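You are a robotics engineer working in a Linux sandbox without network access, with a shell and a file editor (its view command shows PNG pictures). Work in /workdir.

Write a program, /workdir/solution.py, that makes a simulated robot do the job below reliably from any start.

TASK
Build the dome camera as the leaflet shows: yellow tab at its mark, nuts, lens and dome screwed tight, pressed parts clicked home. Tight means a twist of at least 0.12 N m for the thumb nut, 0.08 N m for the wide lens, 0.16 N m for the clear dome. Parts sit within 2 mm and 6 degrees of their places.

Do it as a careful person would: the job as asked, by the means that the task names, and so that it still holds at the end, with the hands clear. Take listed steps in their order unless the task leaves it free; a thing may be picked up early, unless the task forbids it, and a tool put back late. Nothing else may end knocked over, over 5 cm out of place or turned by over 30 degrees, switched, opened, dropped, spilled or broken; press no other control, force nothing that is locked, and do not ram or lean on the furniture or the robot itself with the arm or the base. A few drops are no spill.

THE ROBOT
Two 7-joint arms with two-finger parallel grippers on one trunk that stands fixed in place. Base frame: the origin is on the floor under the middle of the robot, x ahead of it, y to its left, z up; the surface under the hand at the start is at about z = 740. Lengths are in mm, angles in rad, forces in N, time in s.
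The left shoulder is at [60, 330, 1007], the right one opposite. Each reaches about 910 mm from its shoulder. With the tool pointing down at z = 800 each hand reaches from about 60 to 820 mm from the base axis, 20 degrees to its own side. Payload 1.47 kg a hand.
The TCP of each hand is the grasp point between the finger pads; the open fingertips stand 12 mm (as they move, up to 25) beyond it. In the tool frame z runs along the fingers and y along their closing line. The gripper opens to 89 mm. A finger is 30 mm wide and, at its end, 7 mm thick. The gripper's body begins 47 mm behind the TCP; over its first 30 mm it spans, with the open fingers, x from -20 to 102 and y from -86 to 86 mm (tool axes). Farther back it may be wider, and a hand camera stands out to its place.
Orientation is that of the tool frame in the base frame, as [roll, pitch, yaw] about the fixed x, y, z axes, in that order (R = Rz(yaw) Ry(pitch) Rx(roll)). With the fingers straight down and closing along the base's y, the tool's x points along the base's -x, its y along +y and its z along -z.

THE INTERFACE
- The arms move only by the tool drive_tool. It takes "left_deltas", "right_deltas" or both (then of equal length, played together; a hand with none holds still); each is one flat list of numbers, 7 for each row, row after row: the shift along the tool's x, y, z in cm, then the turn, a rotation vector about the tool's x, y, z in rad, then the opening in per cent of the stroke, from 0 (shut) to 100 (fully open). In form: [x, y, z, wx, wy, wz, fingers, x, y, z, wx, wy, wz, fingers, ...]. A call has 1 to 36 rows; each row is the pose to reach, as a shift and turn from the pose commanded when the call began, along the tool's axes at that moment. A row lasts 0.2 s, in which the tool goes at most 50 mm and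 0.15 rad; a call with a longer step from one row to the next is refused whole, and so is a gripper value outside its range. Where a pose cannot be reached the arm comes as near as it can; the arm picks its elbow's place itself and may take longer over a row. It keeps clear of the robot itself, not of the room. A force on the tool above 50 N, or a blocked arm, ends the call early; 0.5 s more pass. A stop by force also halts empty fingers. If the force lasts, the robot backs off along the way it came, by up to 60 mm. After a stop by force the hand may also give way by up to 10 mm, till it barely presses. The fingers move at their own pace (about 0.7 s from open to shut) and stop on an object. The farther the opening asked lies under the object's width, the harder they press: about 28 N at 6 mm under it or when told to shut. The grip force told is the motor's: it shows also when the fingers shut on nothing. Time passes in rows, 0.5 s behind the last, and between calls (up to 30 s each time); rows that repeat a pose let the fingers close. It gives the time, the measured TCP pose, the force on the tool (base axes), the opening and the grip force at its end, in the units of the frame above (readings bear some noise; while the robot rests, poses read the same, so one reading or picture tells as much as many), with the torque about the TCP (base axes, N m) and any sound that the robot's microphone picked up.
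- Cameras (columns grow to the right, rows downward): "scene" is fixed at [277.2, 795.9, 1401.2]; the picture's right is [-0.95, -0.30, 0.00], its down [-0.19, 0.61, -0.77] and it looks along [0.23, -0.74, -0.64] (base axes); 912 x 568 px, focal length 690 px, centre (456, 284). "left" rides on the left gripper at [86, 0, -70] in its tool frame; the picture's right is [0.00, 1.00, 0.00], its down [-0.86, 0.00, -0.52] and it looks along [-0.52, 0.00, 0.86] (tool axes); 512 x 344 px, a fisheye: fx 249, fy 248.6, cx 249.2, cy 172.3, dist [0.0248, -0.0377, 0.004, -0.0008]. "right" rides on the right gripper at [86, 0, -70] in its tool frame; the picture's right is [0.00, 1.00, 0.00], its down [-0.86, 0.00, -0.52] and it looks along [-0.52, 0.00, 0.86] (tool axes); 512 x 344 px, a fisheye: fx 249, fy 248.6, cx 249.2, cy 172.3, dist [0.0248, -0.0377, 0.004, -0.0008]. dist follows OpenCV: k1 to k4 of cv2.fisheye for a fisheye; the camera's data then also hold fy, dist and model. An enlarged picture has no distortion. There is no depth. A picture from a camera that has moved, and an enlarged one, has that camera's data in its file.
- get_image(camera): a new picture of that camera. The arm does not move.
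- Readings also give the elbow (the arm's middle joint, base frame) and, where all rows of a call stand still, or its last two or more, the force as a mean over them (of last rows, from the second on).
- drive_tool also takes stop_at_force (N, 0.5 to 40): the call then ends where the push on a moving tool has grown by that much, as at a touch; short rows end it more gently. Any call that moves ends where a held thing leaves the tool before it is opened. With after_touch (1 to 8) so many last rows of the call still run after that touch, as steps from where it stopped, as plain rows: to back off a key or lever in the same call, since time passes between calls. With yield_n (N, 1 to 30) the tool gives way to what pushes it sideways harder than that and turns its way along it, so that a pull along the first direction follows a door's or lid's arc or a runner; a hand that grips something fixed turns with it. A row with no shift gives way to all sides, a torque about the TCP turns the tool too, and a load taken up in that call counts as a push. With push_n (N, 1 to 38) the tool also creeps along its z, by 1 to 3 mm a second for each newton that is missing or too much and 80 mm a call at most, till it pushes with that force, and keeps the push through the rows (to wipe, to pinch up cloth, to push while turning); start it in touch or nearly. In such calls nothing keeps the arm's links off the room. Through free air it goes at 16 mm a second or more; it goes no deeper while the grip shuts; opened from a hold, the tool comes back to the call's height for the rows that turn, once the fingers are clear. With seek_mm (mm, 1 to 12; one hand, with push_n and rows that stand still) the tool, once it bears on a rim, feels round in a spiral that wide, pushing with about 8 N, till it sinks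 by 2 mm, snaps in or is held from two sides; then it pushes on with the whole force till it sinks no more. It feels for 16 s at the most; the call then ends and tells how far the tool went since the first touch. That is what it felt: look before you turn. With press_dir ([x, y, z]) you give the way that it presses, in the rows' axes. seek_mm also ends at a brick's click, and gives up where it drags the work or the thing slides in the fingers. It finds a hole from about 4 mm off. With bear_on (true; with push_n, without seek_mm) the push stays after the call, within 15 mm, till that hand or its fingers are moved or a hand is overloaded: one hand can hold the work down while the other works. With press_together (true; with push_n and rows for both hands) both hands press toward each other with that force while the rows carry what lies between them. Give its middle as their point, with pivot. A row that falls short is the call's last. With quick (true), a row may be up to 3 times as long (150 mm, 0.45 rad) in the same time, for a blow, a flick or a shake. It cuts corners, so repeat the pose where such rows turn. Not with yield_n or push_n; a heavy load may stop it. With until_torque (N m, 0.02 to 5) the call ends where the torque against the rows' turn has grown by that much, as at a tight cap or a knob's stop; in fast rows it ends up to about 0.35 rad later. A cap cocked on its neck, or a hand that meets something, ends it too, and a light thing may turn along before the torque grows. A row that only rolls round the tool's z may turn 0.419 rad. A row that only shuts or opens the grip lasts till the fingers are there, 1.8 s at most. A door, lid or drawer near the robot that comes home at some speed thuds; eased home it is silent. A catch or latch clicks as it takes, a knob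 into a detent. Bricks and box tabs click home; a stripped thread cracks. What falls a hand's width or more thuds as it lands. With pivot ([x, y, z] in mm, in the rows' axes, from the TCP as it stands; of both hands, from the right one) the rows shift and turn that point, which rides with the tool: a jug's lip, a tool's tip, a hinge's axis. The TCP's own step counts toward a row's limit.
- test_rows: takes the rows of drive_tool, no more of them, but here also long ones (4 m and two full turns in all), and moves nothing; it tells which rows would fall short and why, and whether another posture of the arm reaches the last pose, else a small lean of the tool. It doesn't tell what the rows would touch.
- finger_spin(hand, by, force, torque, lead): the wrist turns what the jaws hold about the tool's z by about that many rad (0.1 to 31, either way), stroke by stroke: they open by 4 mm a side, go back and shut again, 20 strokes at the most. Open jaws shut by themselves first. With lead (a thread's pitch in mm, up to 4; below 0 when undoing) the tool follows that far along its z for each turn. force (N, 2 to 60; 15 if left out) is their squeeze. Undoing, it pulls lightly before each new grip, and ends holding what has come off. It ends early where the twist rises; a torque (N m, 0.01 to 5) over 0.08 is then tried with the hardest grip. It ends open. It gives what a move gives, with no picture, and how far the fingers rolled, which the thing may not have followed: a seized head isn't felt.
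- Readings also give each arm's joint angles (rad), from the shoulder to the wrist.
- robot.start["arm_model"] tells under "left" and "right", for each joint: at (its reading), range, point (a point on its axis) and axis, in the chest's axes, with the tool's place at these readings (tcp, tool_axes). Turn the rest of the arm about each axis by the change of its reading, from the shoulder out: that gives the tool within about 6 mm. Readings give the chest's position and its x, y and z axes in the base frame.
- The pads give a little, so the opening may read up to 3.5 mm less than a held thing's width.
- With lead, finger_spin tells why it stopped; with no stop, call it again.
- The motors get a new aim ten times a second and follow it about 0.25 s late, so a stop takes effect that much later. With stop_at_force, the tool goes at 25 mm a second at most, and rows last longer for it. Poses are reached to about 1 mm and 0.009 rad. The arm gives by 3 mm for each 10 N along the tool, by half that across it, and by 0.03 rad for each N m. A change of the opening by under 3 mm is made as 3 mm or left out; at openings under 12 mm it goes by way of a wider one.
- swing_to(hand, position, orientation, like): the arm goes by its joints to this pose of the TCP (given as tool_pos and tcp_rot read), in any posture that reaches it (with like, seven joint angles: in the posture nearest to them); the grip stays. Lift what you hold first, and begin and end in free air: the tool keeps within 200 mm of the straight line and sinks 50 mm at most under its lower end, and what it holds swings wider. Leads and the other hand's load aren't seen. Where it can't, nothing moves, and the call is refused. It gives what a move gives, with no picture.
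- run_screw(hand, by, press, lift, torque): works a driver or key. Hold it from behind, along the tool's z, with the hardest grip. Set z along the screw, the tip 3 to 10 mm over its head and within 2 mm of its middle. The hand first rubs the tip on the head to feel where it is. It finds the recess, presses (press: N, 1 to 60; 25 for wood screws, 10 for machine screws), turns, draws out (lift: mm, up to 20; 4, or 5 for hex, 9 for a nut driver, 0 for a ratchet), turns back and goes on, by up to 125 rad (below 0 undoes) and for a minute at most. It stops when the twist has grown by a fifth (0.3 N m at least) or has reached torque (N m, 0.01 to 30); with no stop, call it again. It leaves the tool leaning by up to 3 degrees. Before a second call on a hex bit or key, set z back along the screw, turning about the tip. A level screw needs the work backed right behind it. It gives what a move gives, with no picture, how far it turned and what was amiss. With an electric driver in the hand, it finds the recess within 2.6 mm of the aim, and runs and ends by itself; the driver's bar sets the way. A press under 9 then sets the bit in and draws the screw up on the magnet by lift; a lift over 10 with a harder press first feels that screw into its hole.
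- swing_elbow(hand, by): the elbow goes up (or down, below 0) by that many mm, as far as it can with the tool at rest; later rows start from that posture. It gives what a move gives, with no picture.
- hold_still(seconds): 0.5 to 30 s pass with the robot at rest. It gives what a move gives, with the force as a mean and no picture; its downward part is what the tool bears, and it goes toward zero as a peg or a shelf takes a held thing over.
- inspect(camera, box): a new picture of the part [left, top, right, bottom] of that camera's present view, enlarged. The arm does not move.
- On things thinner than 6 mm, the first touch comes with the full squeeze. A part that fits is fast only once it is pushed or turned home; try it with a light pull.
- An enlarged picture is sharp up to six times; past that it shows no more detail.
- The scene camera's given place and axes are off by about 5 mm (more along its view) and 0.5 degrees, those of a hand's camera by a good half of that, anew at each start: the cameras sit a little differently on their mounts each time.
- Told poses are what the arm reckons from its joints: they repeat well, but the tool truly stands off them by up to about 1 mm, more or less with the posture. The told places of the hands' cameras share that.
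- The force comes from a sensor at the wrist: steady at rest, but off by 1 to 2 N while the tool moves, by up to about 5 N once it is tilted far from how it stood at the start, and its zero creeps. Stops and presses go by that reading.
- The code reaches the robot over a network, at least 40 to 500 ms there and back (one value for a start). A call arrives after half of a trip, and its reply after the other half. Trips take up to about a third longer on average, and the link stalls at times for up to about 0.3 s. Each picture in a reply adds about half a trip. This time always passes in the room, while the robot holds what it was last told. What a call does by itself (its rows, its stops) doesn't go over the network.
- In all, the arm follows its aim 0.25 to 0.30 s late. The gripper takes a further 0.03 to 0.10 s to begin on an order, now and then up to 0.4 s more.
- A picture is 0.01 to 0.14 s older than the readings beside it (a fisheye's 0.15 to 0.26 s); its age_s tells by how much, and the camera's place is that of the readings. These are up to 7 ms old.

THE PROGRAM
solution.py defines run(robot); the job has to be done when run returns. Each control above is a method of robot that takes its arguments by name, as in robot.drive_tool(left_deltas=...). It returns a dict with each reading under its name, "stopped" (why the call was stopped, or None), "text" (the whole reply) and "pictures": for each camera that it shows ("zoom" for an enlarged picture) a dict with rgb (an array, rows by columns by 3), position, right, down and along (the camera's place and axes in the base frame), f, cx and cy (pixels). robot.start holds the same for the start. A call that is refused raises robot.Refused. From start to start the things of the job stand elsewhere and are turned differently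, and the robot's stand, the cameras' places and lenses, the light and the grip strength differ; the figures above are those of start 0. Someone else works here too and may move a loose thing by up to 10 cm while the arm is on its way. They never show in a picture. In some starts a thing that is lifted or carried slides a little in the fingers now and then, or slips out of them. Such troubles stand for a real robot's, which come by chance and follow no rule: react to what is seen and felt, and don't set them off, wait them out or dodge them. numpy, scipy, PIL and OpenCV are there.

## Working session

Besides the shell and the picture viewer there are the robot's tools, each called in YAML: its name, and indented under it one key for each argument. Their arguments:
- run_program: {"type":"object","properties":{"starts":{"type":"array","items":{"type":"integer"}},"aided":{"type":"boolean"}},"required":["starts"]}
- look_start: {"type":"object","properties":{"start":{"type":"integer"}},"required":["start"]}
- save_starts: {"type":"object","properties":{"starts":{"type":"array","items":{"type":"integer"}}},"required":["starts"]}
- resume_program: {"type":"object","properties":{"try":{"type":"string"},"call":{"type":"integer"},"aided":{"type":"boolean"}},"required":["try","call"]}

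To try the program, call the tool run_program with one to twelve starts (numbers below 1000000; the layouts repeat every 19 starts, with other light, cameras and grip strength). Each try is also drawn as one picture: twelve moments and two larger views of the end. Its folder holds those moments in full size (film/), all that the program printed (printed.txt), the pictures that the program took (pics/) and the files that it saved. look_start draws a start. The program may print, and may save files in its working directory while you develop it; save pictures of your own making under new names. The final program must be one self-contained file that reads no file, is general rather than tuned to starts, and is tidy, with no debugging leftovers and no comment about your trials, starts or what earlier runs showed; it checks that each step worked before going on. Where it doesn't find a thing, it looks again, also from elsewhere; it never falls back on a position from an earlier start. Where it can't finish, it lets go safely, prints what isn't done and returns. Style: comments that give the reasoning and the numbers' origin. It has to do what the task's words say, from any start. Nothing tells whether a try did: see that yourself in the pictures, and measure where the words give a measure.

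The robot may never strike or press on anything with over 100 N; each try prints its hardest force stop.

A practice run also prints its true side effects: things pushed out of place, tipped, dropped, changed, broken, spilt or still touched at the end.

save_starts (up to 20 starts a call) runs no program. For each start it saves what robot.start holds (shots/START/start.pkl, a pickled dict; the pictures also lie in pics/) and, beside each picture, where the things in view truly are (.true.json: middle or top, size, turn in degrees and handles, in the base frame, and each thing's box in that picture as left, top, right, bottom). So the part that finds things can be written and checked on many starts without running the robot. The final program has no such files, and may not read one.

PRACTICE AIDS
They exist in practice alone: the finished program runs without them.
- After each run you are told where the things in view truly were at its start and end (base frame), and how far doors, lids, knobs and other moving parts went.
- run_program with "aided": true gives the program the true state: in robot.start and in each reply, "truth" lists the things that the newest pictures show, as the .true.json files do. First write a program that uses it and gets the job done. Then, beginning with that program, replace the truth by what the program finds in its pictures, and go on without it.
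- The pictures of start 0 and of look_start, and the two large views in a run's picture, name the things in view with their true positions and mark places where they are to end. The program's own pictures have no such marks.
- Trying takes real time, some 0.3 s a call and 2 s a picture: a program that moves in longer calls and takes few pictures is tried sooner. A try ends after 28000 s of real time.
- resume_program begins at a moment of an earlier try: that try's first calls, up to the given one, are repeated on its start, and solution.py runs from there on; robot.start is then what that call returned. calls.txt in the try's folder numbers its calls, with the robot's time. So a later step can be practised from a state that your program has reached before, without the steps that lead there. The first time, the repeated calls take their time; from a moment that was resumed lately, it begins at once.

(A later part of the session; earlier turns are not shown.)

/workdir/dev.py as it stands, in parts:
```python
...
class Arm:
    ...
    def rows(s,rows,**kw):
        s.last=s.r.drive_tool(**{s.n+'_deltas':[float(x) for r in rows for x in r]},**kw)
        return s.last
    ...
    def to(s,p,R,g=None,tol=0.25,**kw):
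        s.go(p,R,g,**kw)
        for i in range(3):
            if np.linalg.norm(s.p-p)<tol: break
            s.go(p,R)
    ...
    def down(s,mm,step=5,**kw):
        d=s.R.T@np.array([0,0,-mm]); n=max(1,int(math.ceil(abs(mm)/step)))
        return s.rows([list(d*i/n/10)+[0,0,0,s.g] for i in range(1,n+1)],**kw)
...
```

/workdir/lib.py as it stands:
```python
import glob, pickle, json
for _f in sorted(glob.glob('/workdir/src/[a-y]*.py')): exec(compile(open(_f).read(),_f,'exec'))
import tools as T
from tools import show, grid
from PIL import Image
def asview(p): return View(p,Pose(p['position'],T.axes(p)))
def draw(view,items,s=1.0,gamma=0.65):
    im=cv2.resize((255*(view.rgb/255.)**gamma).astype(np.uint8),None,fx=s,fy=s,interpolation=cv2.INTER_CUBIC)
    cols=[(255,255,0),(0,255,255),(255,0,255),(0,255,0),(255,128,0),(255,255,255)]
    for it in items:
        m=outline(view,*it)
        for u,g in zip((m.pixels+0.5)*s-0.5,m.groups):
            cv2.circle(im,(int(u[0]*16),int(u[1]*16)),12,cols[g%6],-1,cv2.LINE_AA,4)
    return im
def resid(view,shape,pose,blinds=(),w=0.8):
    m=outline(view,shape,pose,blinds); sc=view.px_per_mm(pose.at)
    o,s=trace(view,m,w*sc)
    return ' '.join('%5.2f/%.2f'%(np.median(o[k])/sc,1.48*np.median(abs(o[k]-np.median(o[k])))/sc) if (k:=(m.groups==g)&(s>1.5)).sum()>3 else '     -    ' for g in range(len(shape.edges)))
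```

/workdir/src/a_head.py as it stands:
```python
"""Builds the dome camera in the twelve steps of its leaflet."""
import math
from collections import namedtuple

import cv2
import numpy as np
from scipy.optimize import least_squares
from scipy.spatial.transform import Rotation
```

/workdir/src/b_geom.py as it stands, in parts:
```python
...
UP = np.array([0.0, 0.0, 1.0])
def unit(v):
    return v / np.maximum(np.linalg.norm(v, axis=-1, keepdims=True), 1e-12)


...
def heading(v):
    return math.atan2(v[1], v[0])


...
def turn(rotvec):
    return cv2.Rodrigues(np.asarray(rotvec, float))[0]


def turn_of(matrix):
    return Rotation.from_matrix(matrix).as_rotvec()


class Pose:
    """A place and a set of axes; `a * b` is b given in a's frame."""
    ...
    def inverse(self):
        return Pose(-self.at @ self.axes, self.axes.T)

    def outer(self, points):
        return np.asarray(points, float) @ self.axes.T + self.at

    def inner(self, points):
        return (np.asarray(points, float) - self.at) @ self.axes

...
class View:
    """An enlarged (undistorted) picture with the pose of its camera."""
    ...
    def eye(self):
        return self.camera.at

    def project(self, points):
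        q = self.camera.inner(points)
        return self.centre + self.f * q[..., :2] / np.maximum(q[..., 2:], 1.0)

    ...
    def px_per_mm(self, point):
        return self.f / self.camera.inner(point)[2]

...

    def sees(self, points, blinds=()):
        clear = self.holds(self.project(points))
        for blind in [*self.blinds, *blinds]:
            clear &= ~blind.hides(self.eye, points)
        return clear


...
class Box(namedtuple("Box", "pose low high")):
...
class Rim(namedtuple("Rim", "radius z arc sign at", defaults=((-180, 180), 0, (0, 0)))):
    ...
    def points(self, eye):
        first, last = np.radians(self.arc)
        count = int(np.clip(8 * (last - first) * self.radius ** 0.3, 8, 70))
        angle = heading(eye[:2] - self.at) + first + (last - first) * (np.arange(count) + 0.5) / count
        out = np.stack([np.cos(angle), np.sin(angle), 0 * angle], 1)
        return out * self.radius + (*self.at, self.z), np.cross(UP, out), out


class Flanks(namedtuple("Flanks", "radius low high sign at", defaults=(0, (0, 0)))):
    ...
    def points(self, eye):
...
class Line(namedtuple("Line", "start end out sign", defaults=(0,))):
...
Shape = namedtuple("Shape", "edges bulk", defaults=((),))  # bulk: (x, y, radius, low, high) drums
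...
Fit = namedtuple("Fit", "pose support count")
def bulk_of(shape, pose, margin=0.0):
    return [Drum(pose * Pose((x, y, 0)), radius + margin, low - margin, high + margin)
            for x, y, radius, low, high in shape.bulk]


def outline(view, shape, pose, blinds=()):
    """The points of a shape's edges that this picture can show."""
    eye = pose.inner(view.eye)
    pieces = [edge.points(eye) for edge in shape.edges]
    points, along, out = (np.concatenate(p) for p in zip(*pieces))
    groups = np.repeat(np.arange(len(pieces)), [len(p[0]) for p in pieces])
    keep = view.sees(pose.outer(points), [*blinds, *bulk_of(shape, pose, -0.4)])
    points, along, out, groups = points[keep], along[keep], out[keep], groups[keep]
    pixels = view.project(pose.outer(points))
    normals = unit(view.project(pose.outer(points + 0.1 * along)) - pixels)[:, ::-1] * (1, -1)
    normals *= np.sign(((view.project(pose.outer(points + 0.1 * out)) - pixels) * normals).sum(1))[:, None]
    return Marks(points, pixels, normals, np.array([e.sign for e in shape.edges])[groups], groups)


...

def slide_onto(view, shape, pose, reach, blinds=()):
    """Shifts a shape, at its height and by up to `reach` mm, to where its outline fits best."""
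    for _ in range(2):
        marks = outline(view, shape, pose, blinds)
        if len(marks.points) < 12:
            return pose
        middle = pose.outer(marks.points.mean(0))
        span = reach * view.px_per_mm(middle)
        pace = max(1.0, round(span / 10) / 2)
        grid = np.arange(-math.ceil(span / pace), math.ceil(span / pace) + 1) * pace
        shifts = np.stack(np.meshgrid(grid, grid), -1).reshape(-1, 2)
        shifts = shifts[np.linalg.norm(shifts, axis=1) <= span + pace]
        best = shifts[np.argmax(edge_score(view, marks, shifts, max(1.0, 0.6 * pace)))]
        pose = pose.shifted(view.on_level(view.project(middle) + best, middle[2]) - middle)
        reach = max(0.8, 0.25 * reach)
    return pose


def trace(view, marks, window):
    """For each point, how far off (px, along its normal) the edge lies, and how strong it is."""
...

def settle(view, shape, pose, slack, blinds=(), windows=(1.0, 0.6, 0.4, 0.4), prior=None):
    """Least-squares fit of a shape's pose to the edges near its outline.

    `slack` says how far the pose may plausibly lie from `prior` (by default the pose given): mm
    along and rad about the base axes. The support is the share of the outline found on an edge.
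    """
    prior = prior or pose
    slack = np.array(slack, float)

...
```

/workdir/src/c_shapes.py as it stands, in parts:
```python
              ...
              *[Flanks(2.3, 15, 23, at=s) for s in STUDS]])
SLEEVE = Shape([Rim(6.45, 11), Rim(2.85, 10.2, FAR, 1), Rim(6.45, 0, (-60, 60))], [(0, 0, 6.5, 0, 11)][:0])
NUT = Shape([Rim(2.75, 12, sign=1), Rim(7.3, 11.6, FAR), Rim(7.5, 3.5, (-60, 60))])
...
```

```bash
cd /workdir && cat t4.py t5.py t6.py e1.py; ls start0/pics runs; cat shots/0/pics/*scene*.true.json | head -c 2500
```

```text
from tools import *
RC=Rot.from_rotvec([-0.4256,-0.4256,1.528]).as_matrix()
def toolcam(p,c):
    q=dict(p); q['position']=np.array([86,0,-70.])+c[:3]; A=Rot.from_rotvec(c[3:6]).as_matrix()@RC
    q['right'],q['down'],q['along']=A.T; return q
# lines: axis, range, other coords (x, yoff, zoff), outward dir
G0=np.array([[0,0,-1.],[-14,0,0],[15,0,0],[15,7,0],[8,0,-18],[8,14,0]])
LN=[(0,(-10,10),(0,-1,0)),(2,(-5,-25),(0,-1,0)),(1,(3,6),(0,0,1)),(2,(-3,-11),(0,1,0)),(1,(11,13.5),(0,0,1)),(2,(-20,-28),(0,1,0))]
GAPS=[88.7,60,30,13]; TIP0=np.array([12.2,21.3,25,25.2])
def pts(G,j,s,g,tip,n=12):
    ax,rg,o=LN[j]; P=np.tile(G[j],(n,1)); P[:,ax]=np.linspace(*rg,n)
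    P[:,1]=s*(g/2+P[:,1]); P[:,2]+=tip; return P
def measure(p,c,G,g,tip,w,use):
    q=toolcam(p,c); out=[]
    for j in use:
        for s in (-1,1):
            if g<20 and j<2 and abs(q['position'][1])>3: continue
            P=pts(G,j,s,g,tip); t=np.eye(3)[LN[j][0]]; o=np.array(LN[j][2])*[1,s,1]
            sc=p['f']/((P.mean(0)-q['position'])@q['along'])
            u,n,b=find_edges(q,P,(P+0.1*t,P+0.1*o),w*sc,1)
            out.append((j,s,u,n,b>6,sc))
    p['_b1.0']=q['_b1.0']
    return out
def resid(p,c,G,g,tip,M):
    q=toolcam(p,c)
    return np.concatenate([((proj(q,pts(G,j,s,g,tip))-u)*n).sum(1)*k/sc for j,s,u,n,k,sc in M])
if __name__=='__main__':
    S=[]
    for st in range(10):
        L=pickle.load(open(f'runs/007_start{st}/log.pkl','rb'))
        for h in ['left','right']: S.append([(l['pic'],l['gap']) for l in L if l['tag']=='fingers' and l['hand']==h])
    C=np.zeros((len(S),6)); G=G0.copy(); TIP=TIP0.copy()
    for i,V in enumerate(S):
        for w in (4,2.5,1.5,1):
            use=[0,1,3] if w>3 else [0,1,2,3]
            M=[measure(p,C[i],G,g,t,w,use) for (p,g),t in zip(V[:3],TIP)]
            C[i]=least_squares(lambda c:np.concatenate([resid(p,c,G,g,t,m) for (p,g),t,m in zip(V,TIP,M)]+[c[:3]*0.05,c[3:]*200]),C[i],loss='soft_l1',f_scale=0.3).x
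    print(C.mean(0),C.std(0))
    pickle.dump((C,G,TIP),open('tmp/fing.pkl','wb'))
    show(grid([overlay(toolcam(p,C[10]),[pts(G,j,s,g,t) for s in (-1,1) for j in range(6)],2) for (p,g),t in list(zip(S[10],TIP))[2:]],2))
from t4 import *
from scipy.sparse import lil_matrix
import t4
LN[4]=(1,(10.5,13),(0,0,1)); LN[5]=(2,(-15,-24),(0,1,0)); LN[1]=(2,(-5,-30),(0,-1,0))
S=[]
for st in range(10):
    L=pickle.load(open(f'runs/007_start{st}/log.pkl','rb'))
    for h in ['left','right']: S.append([(l['pic'],l['gap']) for l in L if l['tag']=='fingers' and l['hand']==h])
C,G,TIP=pickle.load(open('tmp/fing.pkl','rb')); G[4]=[8,0,-12.5]; DG=np.zeros(4)
def unpack(x):
    g=G.copy(); g[0,1]=g[1,1]=0; g[0,2]=x[0]; g[1,0]=x[1]; g[2,0]=x[2]; g[3,0]=x[3]; g[3,1]=x[4]; g[4,0]=x[5]; g[4,2]=x[6]; g[5,0]=x[5]; g[5,1]=x[7]
    return g,x[8:12],x[12:16],x[16:].reshape(-1,6)
x=np.r_[-1,-14,15,15,7,8,-12.5,14,TIP,DG,C.ravel()]; x0=x.copy()
for w in (1.5,0.8,0.5):
    g_,T_,D_,C_=unpack(x)
    M=[[measure(p,c,g_,g+d,t,w,range(6) if g<70 else range(4)) for (p,g),t,d in zip(V,T_,D_)] for V,c in zip(S,C_)]
    def parts(x):
        g_,T_,D_,C_=unpack(x)
        return [np.concatenate([resid(p,c,g_,g+d,t,m) for (p,g),t,d,m in zip(V,T_,D_,Ms)]+[c[:3]*0.02,c[3:]*12]) for V,c,Ms in zip(S,C_,M)]
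    f=lambda x:np.concatenate(parts(x)+[(x[:16]-x0[:16])*np.r_[[0.05]*3,3,[0.05]*6,5,0.05,[20]*4]])
    n=[len(a) for a in parts(x)]; J=lil_matrix((sum(n)+16,len(x))); J[:,:16]=1; o=0
    for i,k in enumerate(n): J[o:o+k,16+6*i:22+6*i]=1; o+=k
    from scipy.optimize._numdiff import approx_derivative, group_columns
    grp=group_columns(J)
    r=least_squares(f,x,jac=lambda x:approx_derivative(f,x,method='2-point',abs_step=1e-6,sparsity=(J,grp)).toarray(),loss='soft_l1',f_scale=0.05,x_scale='jac',max_nfev=15); x=r.x
    print(r.cost,np.sqrt(np.mean(r.fun**2)),np.median(abs(r.fun)),x[:16])
g_,T_,D_,C_=unpack(x)
print(np.c_[C_[:,:3],np.degrees(C_[:,3:]),[np.median(abs(a)) for a in parts(x)]]); print(C_.mean(0))
pickle.dump((C_,g_,T_,D_,LN),open('tmp/fing2.pkl','wb'))
from lib import *
J=[(BASE,(524,42,740),129,(3,6)),(SLEEVE,(386,10,740),0,(12,14)),(SEAL,(414,-163,748),0,(20,22)),(LENS,(408,-251,748),0,(28,30)),(IR_RING,(511,-159,748),0,(36,38)),(LINER,(622,-170,748),0,(44,46)),
(HOUSING,(588,-310,748),0,(52,54)),(DOME,(654,-28,740),0,(60,63)),(MODULE,(720,67,740),0,(69,71)),(BOARD,(598,287,748),-118,(79,81)),(NUT,(485,292,748),0,(87,90)),(CAPSULE,(526,372,748),0,(96,98)),(MICROPHONE,(512,436,748),0,(104,106))]
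if __name__=='__main__':
    ims=[]
    for sh,at,yaw,ids in J:
        for i in ids:
            v=asview(T.P5(i)); p=slide_onto(v,sh,Pose.upright(at,np.radians(yaw)),6)
            f=settle(v,sh,p,(5,5,0.7,1e-3,1e-3,0.05 if yaw else 1e-4))
            print(i,f.pose.at,'%.2f'%f.support,resid(v,sh,f.pose))
        ims.append(draw(v,[(sh,f.pose)],0.9))
    show(grid(ims[1:],4))
def run(robot):
    t0=time.time()
    L=Arm(robot,'left');Rr=Arm(robot,'right')
    Rr.go([400,-380,980],DOWN)
    def shot(a,tag,b):
        z=robot.inspect(camera=a.n,box=b)['pictures']['zoom']
        LOG.append(dict(tag=tag,hand=a.n,p=a.p,R=a.R,gap=a.gap,pic=z,box=b,q=a.last[a.n+'_joint angles']))
    for a,ys in [(L,[130,420]),(Rr,[-100,-380])]:
        for y,xs in zip(ys,[[250,400,550],[550,400,250]]):
            for x in xs:
                a.go([x+86,y,960],DOWN,hold=1)
                if np.linalg.norm(a.p-[x+86,y,960])>5: a.show('short')
                shot(a,'survey',[121,0,377,220])
        a.go([520,ys[1],900],DOWN)
        for g,h in [(88.7,135),(60,100),(30,65),(13,50)]:
            a.grip(g); a.rows([[0]*6+[a.g]])
            shot(a,'fingers',[249-h,230-h+ (0 if h<120 else -25),249+h,min(344,230+h)])
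        a.go([400,ys[1],980],DOWN,100)
    save()
    print('real',time.time()-t0)
runs:
002_start0
003_start0
004_start0
005_start0
006_start0
007_start0
007_start1
007_start2
007_start3
007_start4
007_start5
007_start6
007_start7
007_start8
007_start9

start0/pics:
000_left.json
000_left.png
000_right.json
000_right.png
000_scene.json
000_scene.png
{"time_s": 0.0, "things": [{"name": "camera base", "centre": [524.0, 42.0, 752.0], "size": [112.0, 112.0, 25.0], "yaw": 129.0, "tilt": 0, "foot_top_z": [740.0, 765.0], "box": [412, 262, 486, 314]}, {"name": "spacer sleeve", "centre": [506.0, 176.0, 745.0], "size": [13.0, 13.0, 11.0], "yaw": 43.0, "tilt": 0, "foot_top_z": [740.0, 751.0], "box": [426, 343, 436, 351]}, {"name": "spacer sleeve", "centre": [659.0, 41.0, 745.0], "size": [13.0, 13.0, 11.0], "yaw": -25.0, "tilt": 0, "foot_top_z": [740.0, 751.0], "box": [362, 263, 371, 274]}, {"name": "spacer sleeve", "centre": [386.0, 10.0, 745.0], "size": [13.0, 13.0, 11.0], "yaw": 13.0, "tilt": 0, "foot_top_z": [740.0, 751.0], "box": [540, 286, 549, 297]}, {"name": "round board", "centre": [598.0, 287.0, 763.0], "size": [96.0, 96.0, 30.0], "yaw": -118.0, "tilt": 0, "foot_top_z": [748.0, 778.0], "box": [293, 362, 370, 421]}, {"name": "drying capsule", "centre": [526.0, 372.0, 755.0], "size": [14.0, 14.0, 14.0], "yaw": -29.0, "tilt": 0, "foot_top_z": [748.0, 762.0], "box": [350, 447, 363, 464]}, {"name": "light seal", "centre": [414.0, -163.0, 753.0], "size": [37.0, 37.0, 10.0], "yaw": 93.0, "tilt": 0, "foot_top_z": [748.0, 758.0], "box": [539, 213, 561, 230]}, {"name": "dome liner", "centre": [622.0, -170.0, 760.0], "size": [53.0, 53.0, 24.0], "yaw": 62.0, "tilt": 0, "foot_top_z": [748.0, 772.0], "box": [419, 183, 450, 208]}, {"name": "thumb nut", "centre": [561.0, 207.0, 754.0], "size":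 [15.0, 15.0, 12.0], "yaw": -130.0, "tilt": 0, "foot_top_z": [748.0, 760.0], "box": [378, 344, 390, 357]}, {"name": "thumb nut", "centre": [485.0, 292.0, 754.0], "size": [15.0, 15.0, 12.0], "yaw": -104.0, "tilt": 0, "foot_top_z": [748.0, 760.0], "box": [408, 405, 421, 420]}, {"name": "thumb nut", "centre": [512.0, 319.0, 754.0], "size": [15.0, 15.0, 12.0], "yaw": 47.0, "tilt": 0, "foot_top_z": [748.0, 760.0], "box": [379, 416, 393, 431]}, {"name": "microphone", "centre": [512.0, 436.0, 755.0], "size": [12.0, 12.0, 14.0], "yaw": 136.0, "tilt": 0, "foot_top_z": [748.0, 762.0], "box": [338, 498, 350, 515]}, {"name": "radio card", "centre": [477.0, 399.0, 751.0], "size": [22.0, 7.0, 14.0], "yaw": 153.0, "tilt": 90, "foot_top_z": [748.0, 755.0], "box": [376, 478, 399, 500]}, {"name": "night module", "centre": [720.0, 67.0, 750.0], "size": [25.0, 25.0, 20.0], "yaw": -51.0, "tilt": 0, "foot_top_z": [740.0, 760.0], "box": [314, 261, 332, 279]}, {"name": "infrared ring", "centre": [511.0, -159.0, 755.0], "size": [45.0, 45.0, 15.0], "yaw": 
```

View /workdir/start0/pics/000_scene.png

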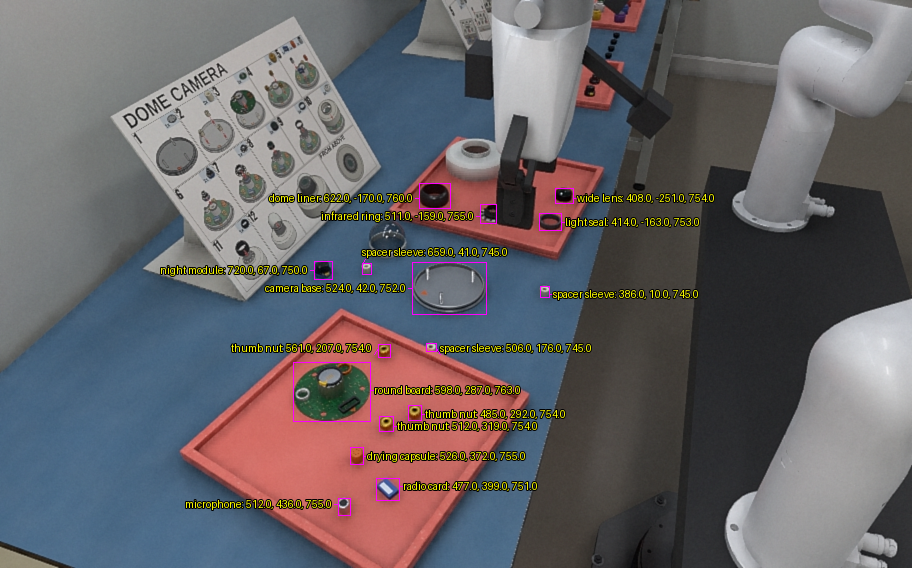

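```bash
cd /workdir && ls pics tmp runs/002_start0/pics runs/003_start0/pics runs/004_start0/pics | head -120; python3 t6.py
```

```text
pics:

runs/002_start0/pics:
000_left.json
000_left.png
000_right.json
000_right.png
000_scene.json
000_scene.png
001_zoom.json
001_zoom.png
002_zoom.json
002_zoom.png

runs/003_start0/pics:
000_left.json
000_left.png
000_right.json
000_right.png
000_scene.json
000_scene.png
002_right.json
002_right.png
003_zoom.json
003_zoom.png
004_zoom.json
004_zoom.png
005_zoom.json
005_zoom.png
006_zoom.json
006_zoom.png
007_zoom.json
007_zoom.png
008_zoom.json
008_zoom.png
009_zoom.json
009_zoom.png
010_zoom.json
010_zoom.png
011_zoom.json
011_zoom.png
012_zoom.json
012_zoom.png
013_zoom.json
013_zoom.png
014_zoom.json
014_zoom.png
015_zoom.json
015_zoom.png
016_zoom.json
016_zoom.png
017_zoom.json
017_zoom.png
018_zoom.json
018_zoom.png
019_zoom.json
019_zoom.png
021_zoom.json
021_zoom.png
022_zoom.json
022_zoom.png
023_zoom.json
023_zoom.png
024_zoom.json
024_zoom.png
025_zoom.json
025_zoom.png
026_zoom.json
026_zoom.png
027_zoom.json
027_zoom.png
028_zoom.json
028_zoom.png

runs/004_start0/pics:
000_left.json
000_left.png
000_right.json
000_right.png
000_scene.json
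000_scene.png
002_right.json
002_right.png
003_zoom.json
003_zoom.png
004_zoom.json
004_zoom.png
005_zoom.json
005_zoom.png
006_zoom.json
006_zoom.png
007_zoom.json
007_zoom.png

tmp:
cal0_left.npy
cal0_right.npy
fing.pkl
fing2.pkl
m.png
m2.png
m3.png
m4.png
m5.png
ov0.png
ov1.png
ov2.png
ov3.png
ov4.png
3 [521.45  41.59 738.75] 0.82 -0.01/0.05 -0.11/0.08  0.01/0.06 -0.05/0.05  0.03/0.03  0.03/0.05 -0.07/0.08  0.72/0.16 -0.17/0.24  0.11/0.23  0.10/0.05  0.13/0.11
6 [522.77  42.78 739.84] 0.74 -0.03/0.12  0.03/0.06  0.03/0.05 -0.00/0.08  0.01/0.04 -0.01/0.08 -0.02/0.35 -0.26/0.28 -0.16/0.52  0.02/0.39  0.04/0.40 -0.22/0.13
12 [382.95   8.5  739.45] 0.86 -0.02/0.02 -0.02/0.02 -0.25/0.07
14 [385.64  11.04 739.78] 1.00 -0.01/0.04  0.06/0.02 -0.08/0.02
20 [ 413.44 -163.71  747.17] 0.70 -0.02/0.03 -0.05/0.03  0.41/0.21
22 [ 414.56 -162.36  745.63] 0.91 -0.05/0.02 -0.04/0.24 -0.08/0.03
28 [ 406.9  -252.1   749.36] 0.82  0.11/0.03  0.20/0.20 -0.06/0.06      -    
30 [ 405.9  -251.27  748.33] 0.90 -0.01/0.03  0.06/0.12  0.02/0.05 -0.08/0.09
36 [ 508.83 -159.4   746.48] 0.83 -0.05/0.05 -0.12/0.17  0.13/0.17 -0.02/0.19  0.05/0.10
38 [ 510.43 -158.92  745.93] 0.84 -0.02/0.04 -0.19/0.17 -0.05/0.11  0.02/0.19 -0.02/0.26
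44 [ 618.59 -170.71  746.96] 0.50 -0.06/0.08 -0.31/0.43  0.45/0.09
46 [ 619.49 -169.73  747.52] 0.55 -0.35/0.31  0.25/0.31  0.01/0.08
52 [ 584.34 -310.23  747.76] 0.49 -0.50/0.26  0.03/0.36 -0.08/0.37  0.10/0.39 -0.42/0.39
54 [ 582.5  -309.4   747.87] 0.37  0.16/0.54 -0.18/0.51  0.08/0.45  0.45/0.34 -0.00/0.26
60 [651.13 -28.69 739.31] 0.91 -0.08/0.08  0.09/0.11 -0.03/0.03
63 [650.46 -29.32 739.2 ] 0.88 -0.00/0.26 -0.00/0.02 -0.01/0.03
69 [721.28  68.8  740.09] 0.50 -0.24/0.54  0.05/0.31  0.24/0.26
71 [711.9   68.96 741.07] 0.63  0.08/0.11 -0.01/0.08 -0.00/0.43
79 [597.2  286.58 747.77] 0.84 -0.08/0.08 -0.04/0.09 -0.03/0.07  0.04/0.13 -0.35/0.28  0.10/0.14  0.14/0.23 -0.06/0.12
81 [597.06 286.93 747.64] 0.78  0.00/0.14  0.00/0.05 -0.02/0.04 -0.02/0.07 -0.05/0.05  0.36/0.03 -0.03/0.13 -0.15/0.21
87 [485.27 292.69 747.97] 0.76  0.10/0.16 -0.05/0.07 -0.31/0.24
90 [483.75 293.06 748.94] 0.95  0.11/0.07  0.09/0.04  0.05/0.04
96 [526.69 372.49 747.99] 0.68  0.33/0.39 -0.08/0.07  0.08/0.09      -    
98 [525.7  372.19 747.93] 0.94  0.00/0.05  0.07/0.05 -0.06/0.06 -0.06/0.08
104 [511.22 435.79 747.22] 0.76 -0.04/0.02 -0.19/0.04 -0.27/0.06
106 [512.   436.28 747.39] 1.00 -0.03/0.04 -0.16/0.10 -0.01/0.04
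```

View /workdir/tmp/m.png

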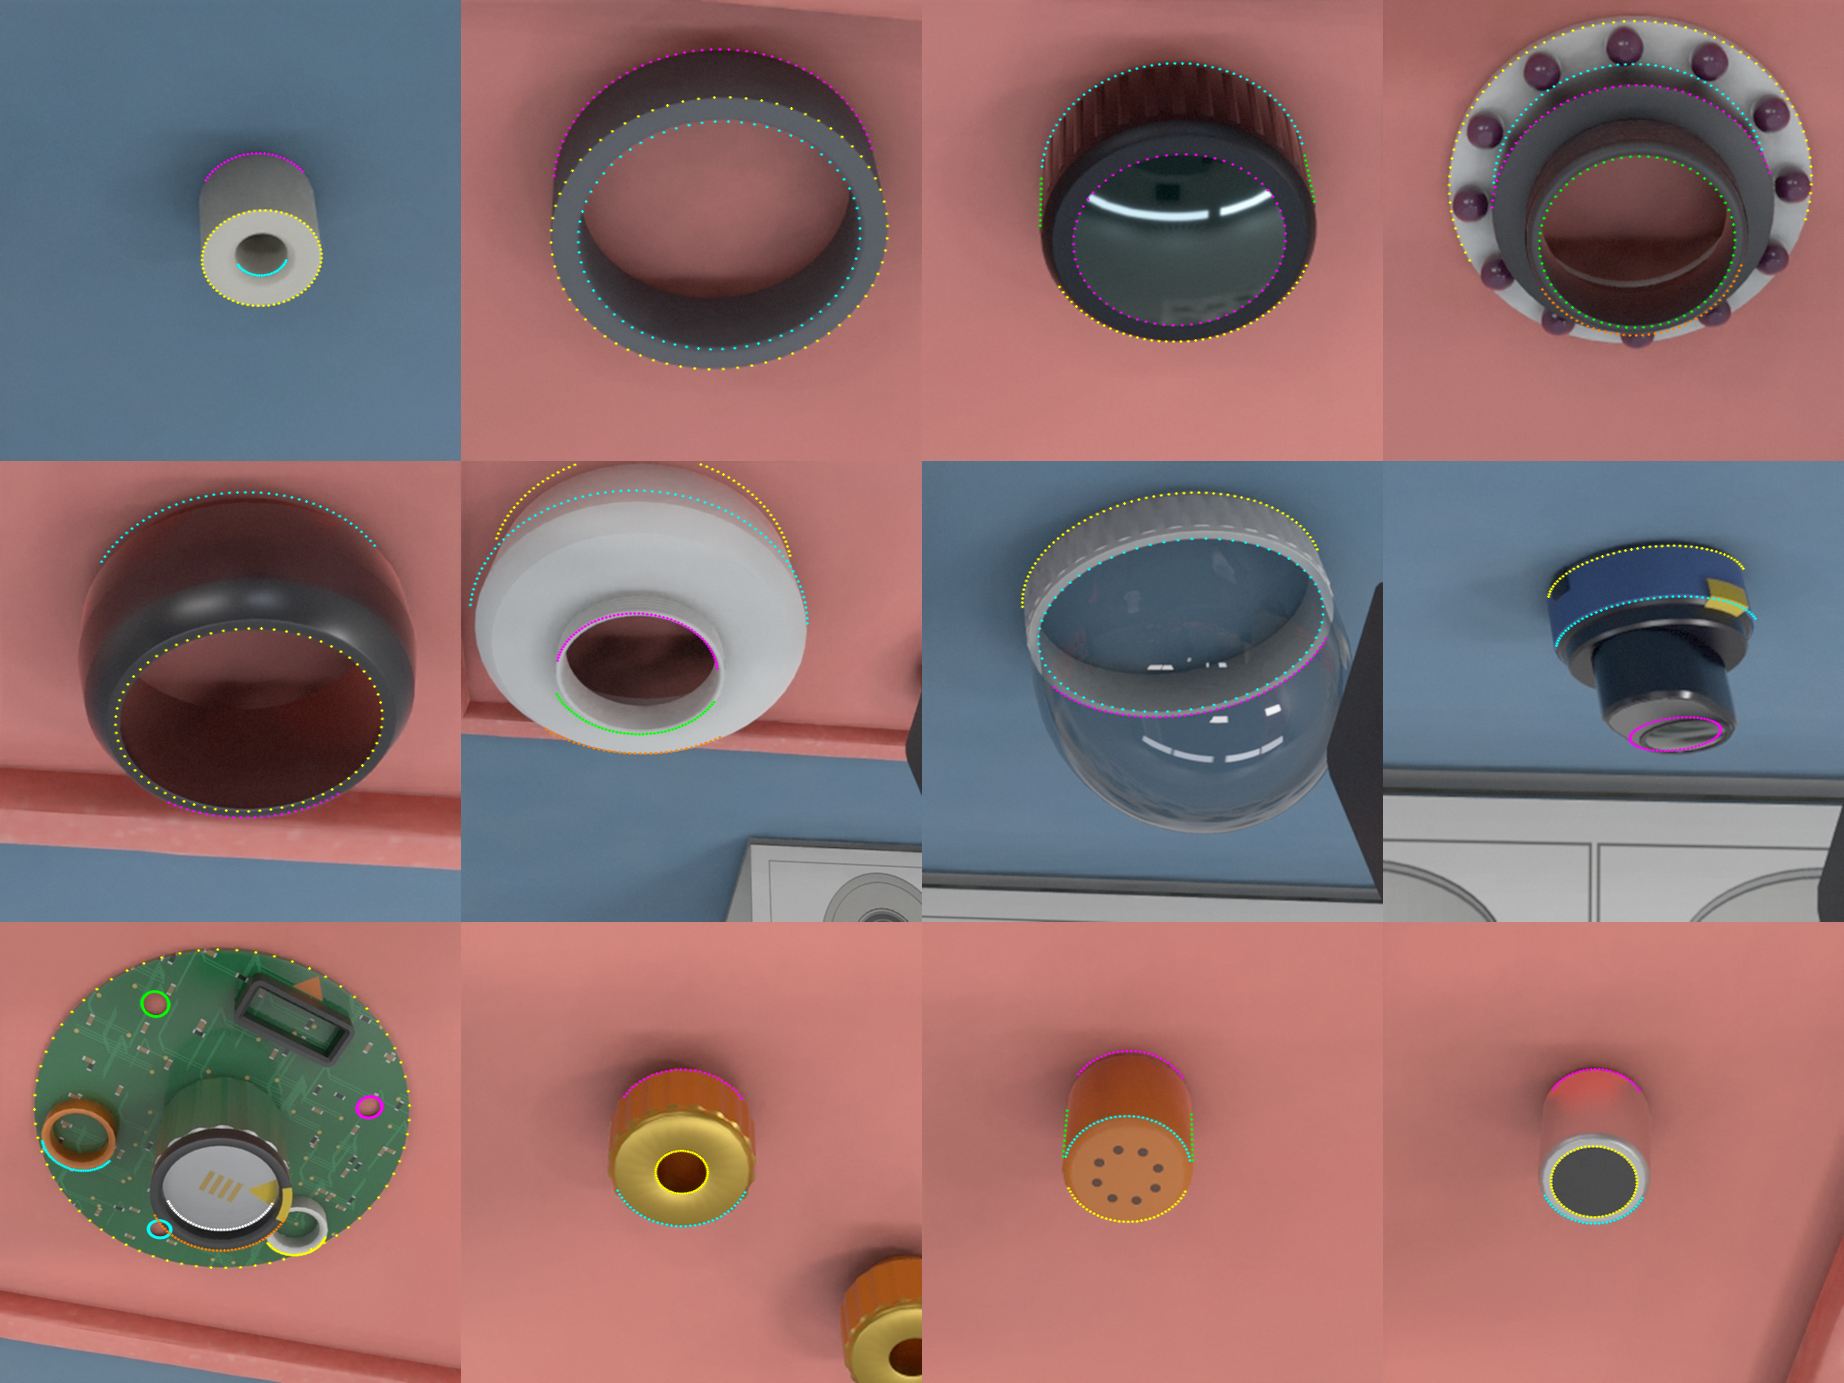

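```bash
cd /workdir && head -c 5000 runs/004_start0/printed.txt; echo; echo ------; head -c 3000 runs/003_start0/printed.txt; ls runs/004_start0; python3 -c "
import pickle
s=pickle.load(open('shots/0/start.pkl','rb')); print(s.keys()); print(s['arm_model']['left'])"
```

```text
clock: 3.1
left_tool_pos: [373.5, 273.3, 1084.4]
left_tcp_rot: [-3.14, 0.002, 3.142]
left_ft_force: [0.0, 0.0, 0.1]
left_torque: [0.0, 0.0, -0.01]
left_finger_gap: 88.7
left_gripper_force: 0.1
left_joint angles: [0.911, -0.649, -0.508, 2.19, -0.298, 1.538, -2.637]
left_elbow: [-6.0, 457.2, 1267.9]
right_tool_pos: [749.8, -50.0, 1090.9]
right_tcp_rot: [-3.14, 0.597, 3.056]
right_ft_force: [-0.4, 0.6, -0.3]
right_torque: [-0.11, -0.09, -0.03]
right_finger_gap: 88.7
right_gripper_force: 0.1
right_joint angles: [0.649, 0.616, -0.307, 1.077, -0.14, 0.951, -2.562]
right_elbow: [236.9, -216.0, 1217.1]
right joints allow a turn about the tool's z of: [5.934, -0.524]
chest position: [-0.0, -0.0, 1007.0]
chest axes: [[1.0, 0.0, 0.0], [0.0, 1.0, 0.0], [0.0, 0.0, 1.0]]
[371.05 138.75]
[317.08 136.39]
[256.01 135.14]
[194.01 135.29]
[137.76 136.74]

------
clock: 3.3
left_tool_pos: [373.5, 273.4, 1084.4]
left_tcp_rot: [-3.14, 0.002, 3.142]
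left_ft_force: [0.0, 0.0, 0.0]
left_torque: [0.0, 0.01, 0.0]
left_finger_gap: 88.7
left_gripper_force: 0.1
left_joint angles: [0.911, -0.649, -0.508, 2.19, -0.298, 1.538, -2.637]
left_elbow: [-6.0, 457.2, 1267.9]
right_tool_pos: [738.6, -49.6, 1012.2]
right_tcp_rot: [-3.14, 0.251, 3.056]
right_ft_force: [0.0, 0.1, 0.0]
right_torque: [-0.04, -0.01, -0.01]
right_finger_gap: 88.7
right_gripper_force: 0.1
right_joint angles: [0.461, 1.101, -0.202, 0.279, 0.066, 1.543, -2.662]
right_elbow: [319.9, -213.0, 1094.1]
right joints allow a turn about the tool's z of: [5.76, -0.349]
chest position: [-0.0, -0.0, 1007.0]
chest axes: [[1.0, 0.0, 0.0], [0.0, 1.0, 0.0], [0.0, 0.0, 1.0]]
taken
calls.txt
film
film.png
pics
printed.txt
solution.py
dict_keys(['stopped', 'text', 'clock', 'left_tool_pos', 'left_tcp_rot', 'left_ft_force', 'left_torque', 'left_finger_gap', 'left_gripper_force', 'left_joint angles', 'left_elbow', 'right_tool_pos', 'right_tcp_rot', 'right_ft_force', 'right_torque', 'right_finger_gap', 'right_gripper_force', 'right_joint angles', 'right_elbow', 'chest position', 'chest axes', 'pictures', 'arm_model'])
{'at': [0.91036, -0.64996, -0.50719, 2.19074, -0.29775, 1.53729, -2.63772], 'range': [[-3.05433, 3.05433], [-2.02458, 2.05949], [-3.05433, 3.05433], [-0.05236, 3.15905], [-3.05433, 3.05433], [-1.65806, 3.10669], [-3.05433, 3.05433]], 'point': [[60.0, 330.0, 0.0], [60.0, 330.0, 0.0], [-48.8, 470.0, 233.3], [-6.2, 456.8, 261.0], [306.7, 310.4, 324.1], [306.7, 310.4, 324.1], [373.3, 273.6, 227.2]], 'axis': [[0.0, 0.0, -1.0], [0.7897, 0.6135, 0.0], [0.3712, -0.4779, -0.7961], [0.4531, 0.8416, -0.2939], [-0.8753, 0.4825, 0.032], [0.4827, 0.8758, -0.0007], [-0.001, 0.0014, 1.0]], 'slides': [False, False, False, False, False, False, False], 'tcp': [373.5, 273.3, 77.4], 'tool_axes':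 [[-1.0, -0.0002, -0.001], [-0.0002, 1.0, -0.0014], [0.001, -0.0014, -1.0]]}
```

```bash
cd /workdir && python3 - <<'EOF'
s=open('src/b_geom.py').read()
i=s.index('def settle(')
s=s[:i]+'''def settle(sights, pose, slack, windows=(1.0, 0.6, 0.4, 0.4), prior=None):
    """Least-squares fit of one pose to the edges near the outlines of some (view, shape) pairs.

    `slack` says how far the pose may plausibly lie from `prior` (by default the pose given): mm
    along and rad about the frame's axes. The support is the share of the outline found on an edge.
    """
    prior = prior or pose
    slack = np.array(slack, float)

    def moved(x):
        return Pose(prior.at + x[:3] * slack[:3], turn(x[3:] * slack[3:]) @ prior.axes)

    def misses(x):
        pose = moved(x)
        return np.concatenate([((view.project(pose.outer(marks.points)) - found) * marks.normals).sum(1) / scale
                               for view, marks, found, scale in traced])

    x = np.r_[pose.at - prior.at, turn_of(pose.axes @ prior.axes.T)] / slack
    for window in windows:
        traced, size, pixel = [], [], []
        for view, shape in sights:
            marks = outline(view, shape, moved(x))
            if len(marks.points):
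                scale = view.px_per_mm(moved(x).outer(marks.points.mean(0)))
                offset, strength = trace(view, marks, max(window * scale, 1.5))
                traced.append((view, marks, marks.pixels + offset[:, None] * marks.normals, scale))
                size += list(strength)
                pixel += [1 / scale] * len(strength)
        if len(size) < 12:
            return Fit(moved(x), 0.0, 0)
        size, pixel = np.array(size), np.array(pixel)
        # Neighbouring points share their errors, so each counts as good to 0.25 mm only.
        weight = np.where(size > 1.5, size / (size + 4), 0) / 0.25
        spread = np.maximum(0.25 * window, 0.5 * pixel)
        for _ in range(4):
            miss = misses(x)
            slope = np.stack([misses(x + 1e-3 * e) - miss for e in np.eye(6)], 1) / 1e-3
            trust = weight ** 2 / (1 + (miss / spread) ** 2)
            x = x - np.linalg.solve(slope.T @ (slope * trust[:, None]) + np.eye(6), slope.T @ (trust * miss) + x)
    on_edge = (size > 1.5) & (np.abs(misses(x)) < np.maximum(0.2, pixel))
    return Fit(moved(x), float(on_edge.mean()), len(on_edge))
'''
s=s.replace('def outline(view, shape, pose, blinds=()):','def outline(view, shape, pose):').replace('[*blinds, *bulk_of(shape, pose, -0.4)]','bulk_of(shape, pose, -0.4)')
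s=s.replace('def slide_onto(view, shape, pose, reach, blinds=()):','def slide_onto(view, shape, pose, reach):').replace('marks = outline(view, shape, pose, blinds)','marks = outline(view, shape, pose)')
s=s.replace('''    def sees(self, points, blinds=()):''','''    def behind(self, blinds):
        """The same picture, with more things known to stand in the way."""
        view = copy.copy(self)
        view.blinds = [*self.blinds, *blinds]
        return view

    def sees(self, points, blinds=()):''')
open('src/b_geom.py','w').write(s)
s=open('src/a_head.py').read().replace('import math\n','import copy\nimport math\n'); open('src/a_head.py','w').write(s)
s=open('src/c_shapes.py').read().replace(', [(0, 0, 6.5, 0, 11)][:0])',')'); open('src/c_shapes.py','w').write(s)
s=open('lib.py').read().replace('def resid(view,shape,pose,blinds=(),w=0.8)','def resid(view,shape,pose,w=0.8)').replace('outline(view,shape,pose,blinds)','outline(view,shape,pose)'); open('lib.py','w').write(s)
s=open('t6.py').read().replace('settle(v,sh,p,','settle([(v,sh)],p,'); open('t6.py','w').write(s)
EOF
cat > src/d_hand.py <<'EOF'
# ----------------------------------------------------------------------------------------------
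# A hand with its camera
# ----------------------------------------------------------------------------------------------
STROKE = 88.7
DOWN = np.diag([-1.0, 1.0, -1.0])
MOUNT = Pose((86, 0, -70), turn((-0.4256, -0.4256, 1.528)))


class Trouble(Exception):
    """A step did not go as it has to."""


def tip_depth(gap):
    """How far the fingertips stand beyond the TCP: they swing on links 55 mm long."""
    return math.sqrt(55 ** 2 - (gap / 2 - 9) ** 2) - 29.6


def finger_edges(gap, all_of_them=True):
    """The fingers' outline in the tool frame, as the hand's own camera sees it against the table."""
    edges, tip = [], tip_depth(gap)
    for side in (-1, 1):
        def edge(a, b, out):
            ends = [(x, side * (gap / 2 + y), tip + z) for x, y, z in (a, b)]
            edges.append(Line(*ends, (0, side * out[0], out[1]), 1))

        edge((-9.5, 0, 0.06), (10.5, 0, 0.06), (-1, 0))
        edge((-14.82, 0, -6), (-14.82, 0, -31), (-1, 0))
        edge((15.55, 6.99, -4), (15.55, 6.99, -12), (1, 0))
        if all_of_them:
            edge((15.59, 3, -1.06), (15.59, 6, -1.06), (0, 1))
        if all_of_them and gap < 70:
            edge((7.45, 10.5, -9.99), (7.45, 13, -9.99), (0, 1))
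            edge((7.45, 13.98, -16), (7.45, 13.98, -25), (1, 0))
    return Shape(edges)


def finger_boxes(tool, gap, margin=0.0):
    """The room that the fingers take: a plate with the pad and, from 10 mm up, a rib behind it."""
    boxes, tip = [], tip_depth(gap)
    for side in (-1, 1):
        for half, thick, end in ((15.5, 7, tip), (8, 14, tip - 10)):
            low, high = sorted((side * (gap / 2 - margin), side * (gap / 2 + thick + margin)))
            boxes.append(Box(tool, (-half - margin, low, -47), (half + margin, high, end + margin)))
    return boxes


def tool_axes(yaw, tilt=0.0):
    """Fingers down. At yaw 0 the camera is on the robot's side; a tilt swings the tips away from it."""
    return turn(yaw * UP) @ turn((0, -tilt, 0)) @ DOWN


class Link:
    """Passes calls on to the robot and keeps the newest readings."""

    def __init__(self, robot):
        self.robot = robot
        self.reading = robot.start

    def call(self, name, **arguments):
        reply = getattr(self.robot, name)(**arguments)
        if "left_tool_pos" in reply:
            self.reading = reply
        return reply


class Hand:
    def __init__(self, link, side):
        self.link, self.side = link, side
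        self.outward = 1 if side == "left" else -1
        self.shoulder = np.array([60.0, 330.0 * self.outward, 1007.0])
        self.optics = {key: link.reading["pictures"][side][key] for key in ("f", "fy", "cx", "cy", "dist")}
        self.mount = MOUNT
        self.opening = STROKE

    def read(self, name):
        return np.array(self.link.reading[f"{self.side}_{name}"], float)

    @property
    def pose(self):
        return Pose(self.read("tool_pos"), Rotation.from_euler("xyz", self.read("tcp_rot")).as_matrix())

    @property
    def gap(self):
        return float(self.read("finger_gap"))

    def azimuth(self, point):
        return heading(np.asarray(point) - self.shoulder)

    def wrist_turn(self, tool):
        """The tool's yaw from the arm's own direction, in the one turn that the last joint spans.

        That joint ends where the camera passes under the forearm; with the elbow out, this is
        a little to the inside of the line from the shoulder.
        """
        yaw = heading(tool.axes[:, 1]) - math.pi / 2
        return (self.outward * (yaw - self.azimuth(tool.at)) + 0.4) % math.tau - 0.4

    def drive(self, poses, **options):
        """Plays rows through these poses; tells why the call ended early, if it did."""
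        back, rows = self.pose.inverse(), []
        for pose in poses:
            step = back * pose
            rows += [*(step.at / 10), *turn_of(step.axes), 100 * min(1.0, self.opening / STROKE)]
        return self.link.call("drive_tool", **{f"{self.side}_deltas": [float(v) for v in rows]}, **options)["stopped"]

    def line(self, target, pace=45.0, start=None):
        """Poses along the straight way to a target, within a row's limits."""
        start = start or self.pose
        twist = turn_of(target.axes @ start.axes.T)
        count = max(1, math.ceil(max(np.linalg.norm(target.at - start.at) / pace, np.linalg.norm(twist) / 0.14)))
        return [Pose(start.at + (target.at - start.at) * s, turn(twist * s) @ start.axes)
                for s in np.arange(1, count + 1) / count]

    def go(self, target, pace=45.0, **options):
        return self.drive([*self.line(target, pace), target], **options)

    def set_gap(self, opening):
        self.opening = opening
        self.drive([self.pose])

    def pixel(self, points):
        """Where points lie in the camera's whole (fisheye) picture."""
        q = (self.pose * self.mount).inner(points)
        off = np.arctan2(np.linalg.norm(q[..., :2], axis=-1, keepdims=True), q[..., 2:])
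        off = off * np.polyval([*self.optics["dist"][::-1], 1], off ** 2)
        return unit(q[..., :2]) * off * (self.optics["f"], self.optics["fy"]) + (self.optics["cx"], self.optics["cy"])

    def picture(self, box):
        return self.link.call("inspect", camera=self.side, box=[int(v) for v in box])["pictures"]["zoom"]

    def view(self, box):
        picture = self.picture(box)
        # The picture tells the hand's axes to one more digit than the readings do.
        axes = np.column_stack([picture[key] for key in ("right", "down", "along")]) @ MOUNT.axes.T
        tool = Pose(self.pose.at, Rotation.from_matrix(axes).as_matrix())
        view = View(picture, tool * self.mount, finger_boxes(tool, self.gap, 1.0))
        view.tool = tool
        return view

    def look(self, point, radius):
        """An enlarged picture of what lies within `radius` of a point."""
        middle = self.pixel(point)
        half = np.clip(self.optics["f"] * math.atan2(radius, np.linalg.norm((self.pose * self.mount).at - point)), 42, 171)
        middle = np.clip(middle, half, np.array([512, 344]) - half)
        return self.view([*(middle - half), *(middle + half)])

    def calibrate(self):
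        """Finds how the camera truly sits (some mm off its told place) from the hand's own fingers."""
        views = []
        for gap, half in ((STROKE, 135), (60, 100), (30, 65)):
            self.opening = gap
            self.drive([self.pose] * 5)
            box = (249 - half, min(230 - half, 344 - 2 * half), 249 + half, min(230 + half, 344))
            views.append((View(self.picture(box), MOUNT), self.gap))
        self.mount, support = mount_from_fingers(views)
        return support


def mount_from_fingers(views):
    slack = (4, 4, 4, 0.004, 0.004, 0.004)
    fit = settle([(view, finger_edges(gap, False)) for view, gap in views], Pose(), slack, (5, 4, 2.5, 1.5))
    fit = settle([(view, finger_edges(gap)) for view, gap in views], fit.pose, slack, (1.2, 0.8, 0.5), Pose())
    return fit.pose.inverse() * MOUNT, fit.support
EOF
cat > t7.py <<'EOF'
from lib import *
import time
C=pickle.load(open('tmp/fing2.pkl','rb'))[0]; k=0
for st in range(10):
    L=pickle.load(open(f'runs/007_start{st}/log.pkl','rb'))
    for h in ['left','right']:
        V=[(View(l['pic'],MOUNT),l['gap']) for l in L if l['tag']=='fingers' and l['hand']==h][:3]
        t=time.time(); m,s=mount_from_fingers(V)
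        c=np.r_[m.at-MOUNT.at,turn_of(m.axes@MOUNT.axes.T)]
        d=c-C[k]-[0.55,0,-1,0,0,0]; k+=1
        print(c[:3],d[:3],np.degrees(d[3:]),'%.2f %.2f'%(s,time.time()-t))
EOF
python3 t7.py
```

```text
[-2.93  2.46  1.46] [0.32 0.06 0.19] [ 0.03 -0.18  0.01] 0.96 0.07
[-4.62 -1.97  5.53] [0.16 0.04 0.02] [ 0.04 -0.06 -0.01] 0.88 0.06
[-1.32 -1.43  1.49] [ 0.1   0.09 -0.04] [ 0.04 -0.02  0.02] 0.97 0.06
[-4.63  3.93  7.26] [ 0.01 -0.2  -0.14] [-0.08  0.05 -0.06] 0.91 0.05
[ 1.9  -2.58  2.46] [ 0.18  0.39 -0.03] [ 0.15 -0.07  0.11] 0.98 0.06
[ 0.68  1.79 -0.62] [-0.09 -0.26 -0.27] [-0.09  0.12 -0.08] 0.98 0.06
[-0.97 -1.74  2.58] [ 0.34 -0.02  0.21] [-0.01 -0.2  -0.  ] 0.98 0.06
[-1.49  4.28  5.21] [0.23 0.29 0.11] [ 0.1  -0.14  0.09] 0.97 0.06
[-1.93 -3.03 -1.16] [0.4  0.06 0.19] [ 0.02 -0.21  0.02] 0.97 0.06
[ 2.81 -2.25  3.02] [ 0.15 -0.1  -0.01] [-0.04 -0.06 -0.02] 0.99 0.04
[ 1.8   1.94 -0.81] [0.35 0.25 0.16] [ 0.08 -0.19  0.08] 0.99 0.04
[ 2.15  2.04 -0.95] [0.15 0.13 0.01] [ 0.03 -0.06  0.05] 0.99 0.03
[-0.28 -0.02 -3.11] [-0.23 -0.01 -0.4 ] [ 0.01  0.22 -0.01] 0.96 0.04
[ 0.07 -1.74 -0.06] [-0.03 -0.06 -0.17] [-0.02  0.06 -0.02] 0.96 0.05
[ 0.71 -0.59 -2.49] [-0.06  0.07 -0.21] [0.03 0.1  0.02] 0.98 0.06
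[ 1.22 -3.5  -0.94] [0.39 0.1  0.27] [ 0.03 -0.23  0.04] 0.93 0.06
[-5.25 -2.16  3.52] [0.15 0.04 0.  ] [ 0.02 -0.06  0.01] 0.96 0.06
[ 4.1   0.3  -3.79] [ 0.11 -0.15 -0.05] [-0.06 -0.03 -0.04] 0.99 0.05
[-1.66  1.78 -2.61] [ 0.06  0.09 -0.11] [0.04 0.02 0.02] 0.98 0.05
[ 1.7   3.35 -5.07] [0.22 0.1  0.06] [ 0.03 -0.1   0.03] 0.92 0.05
```

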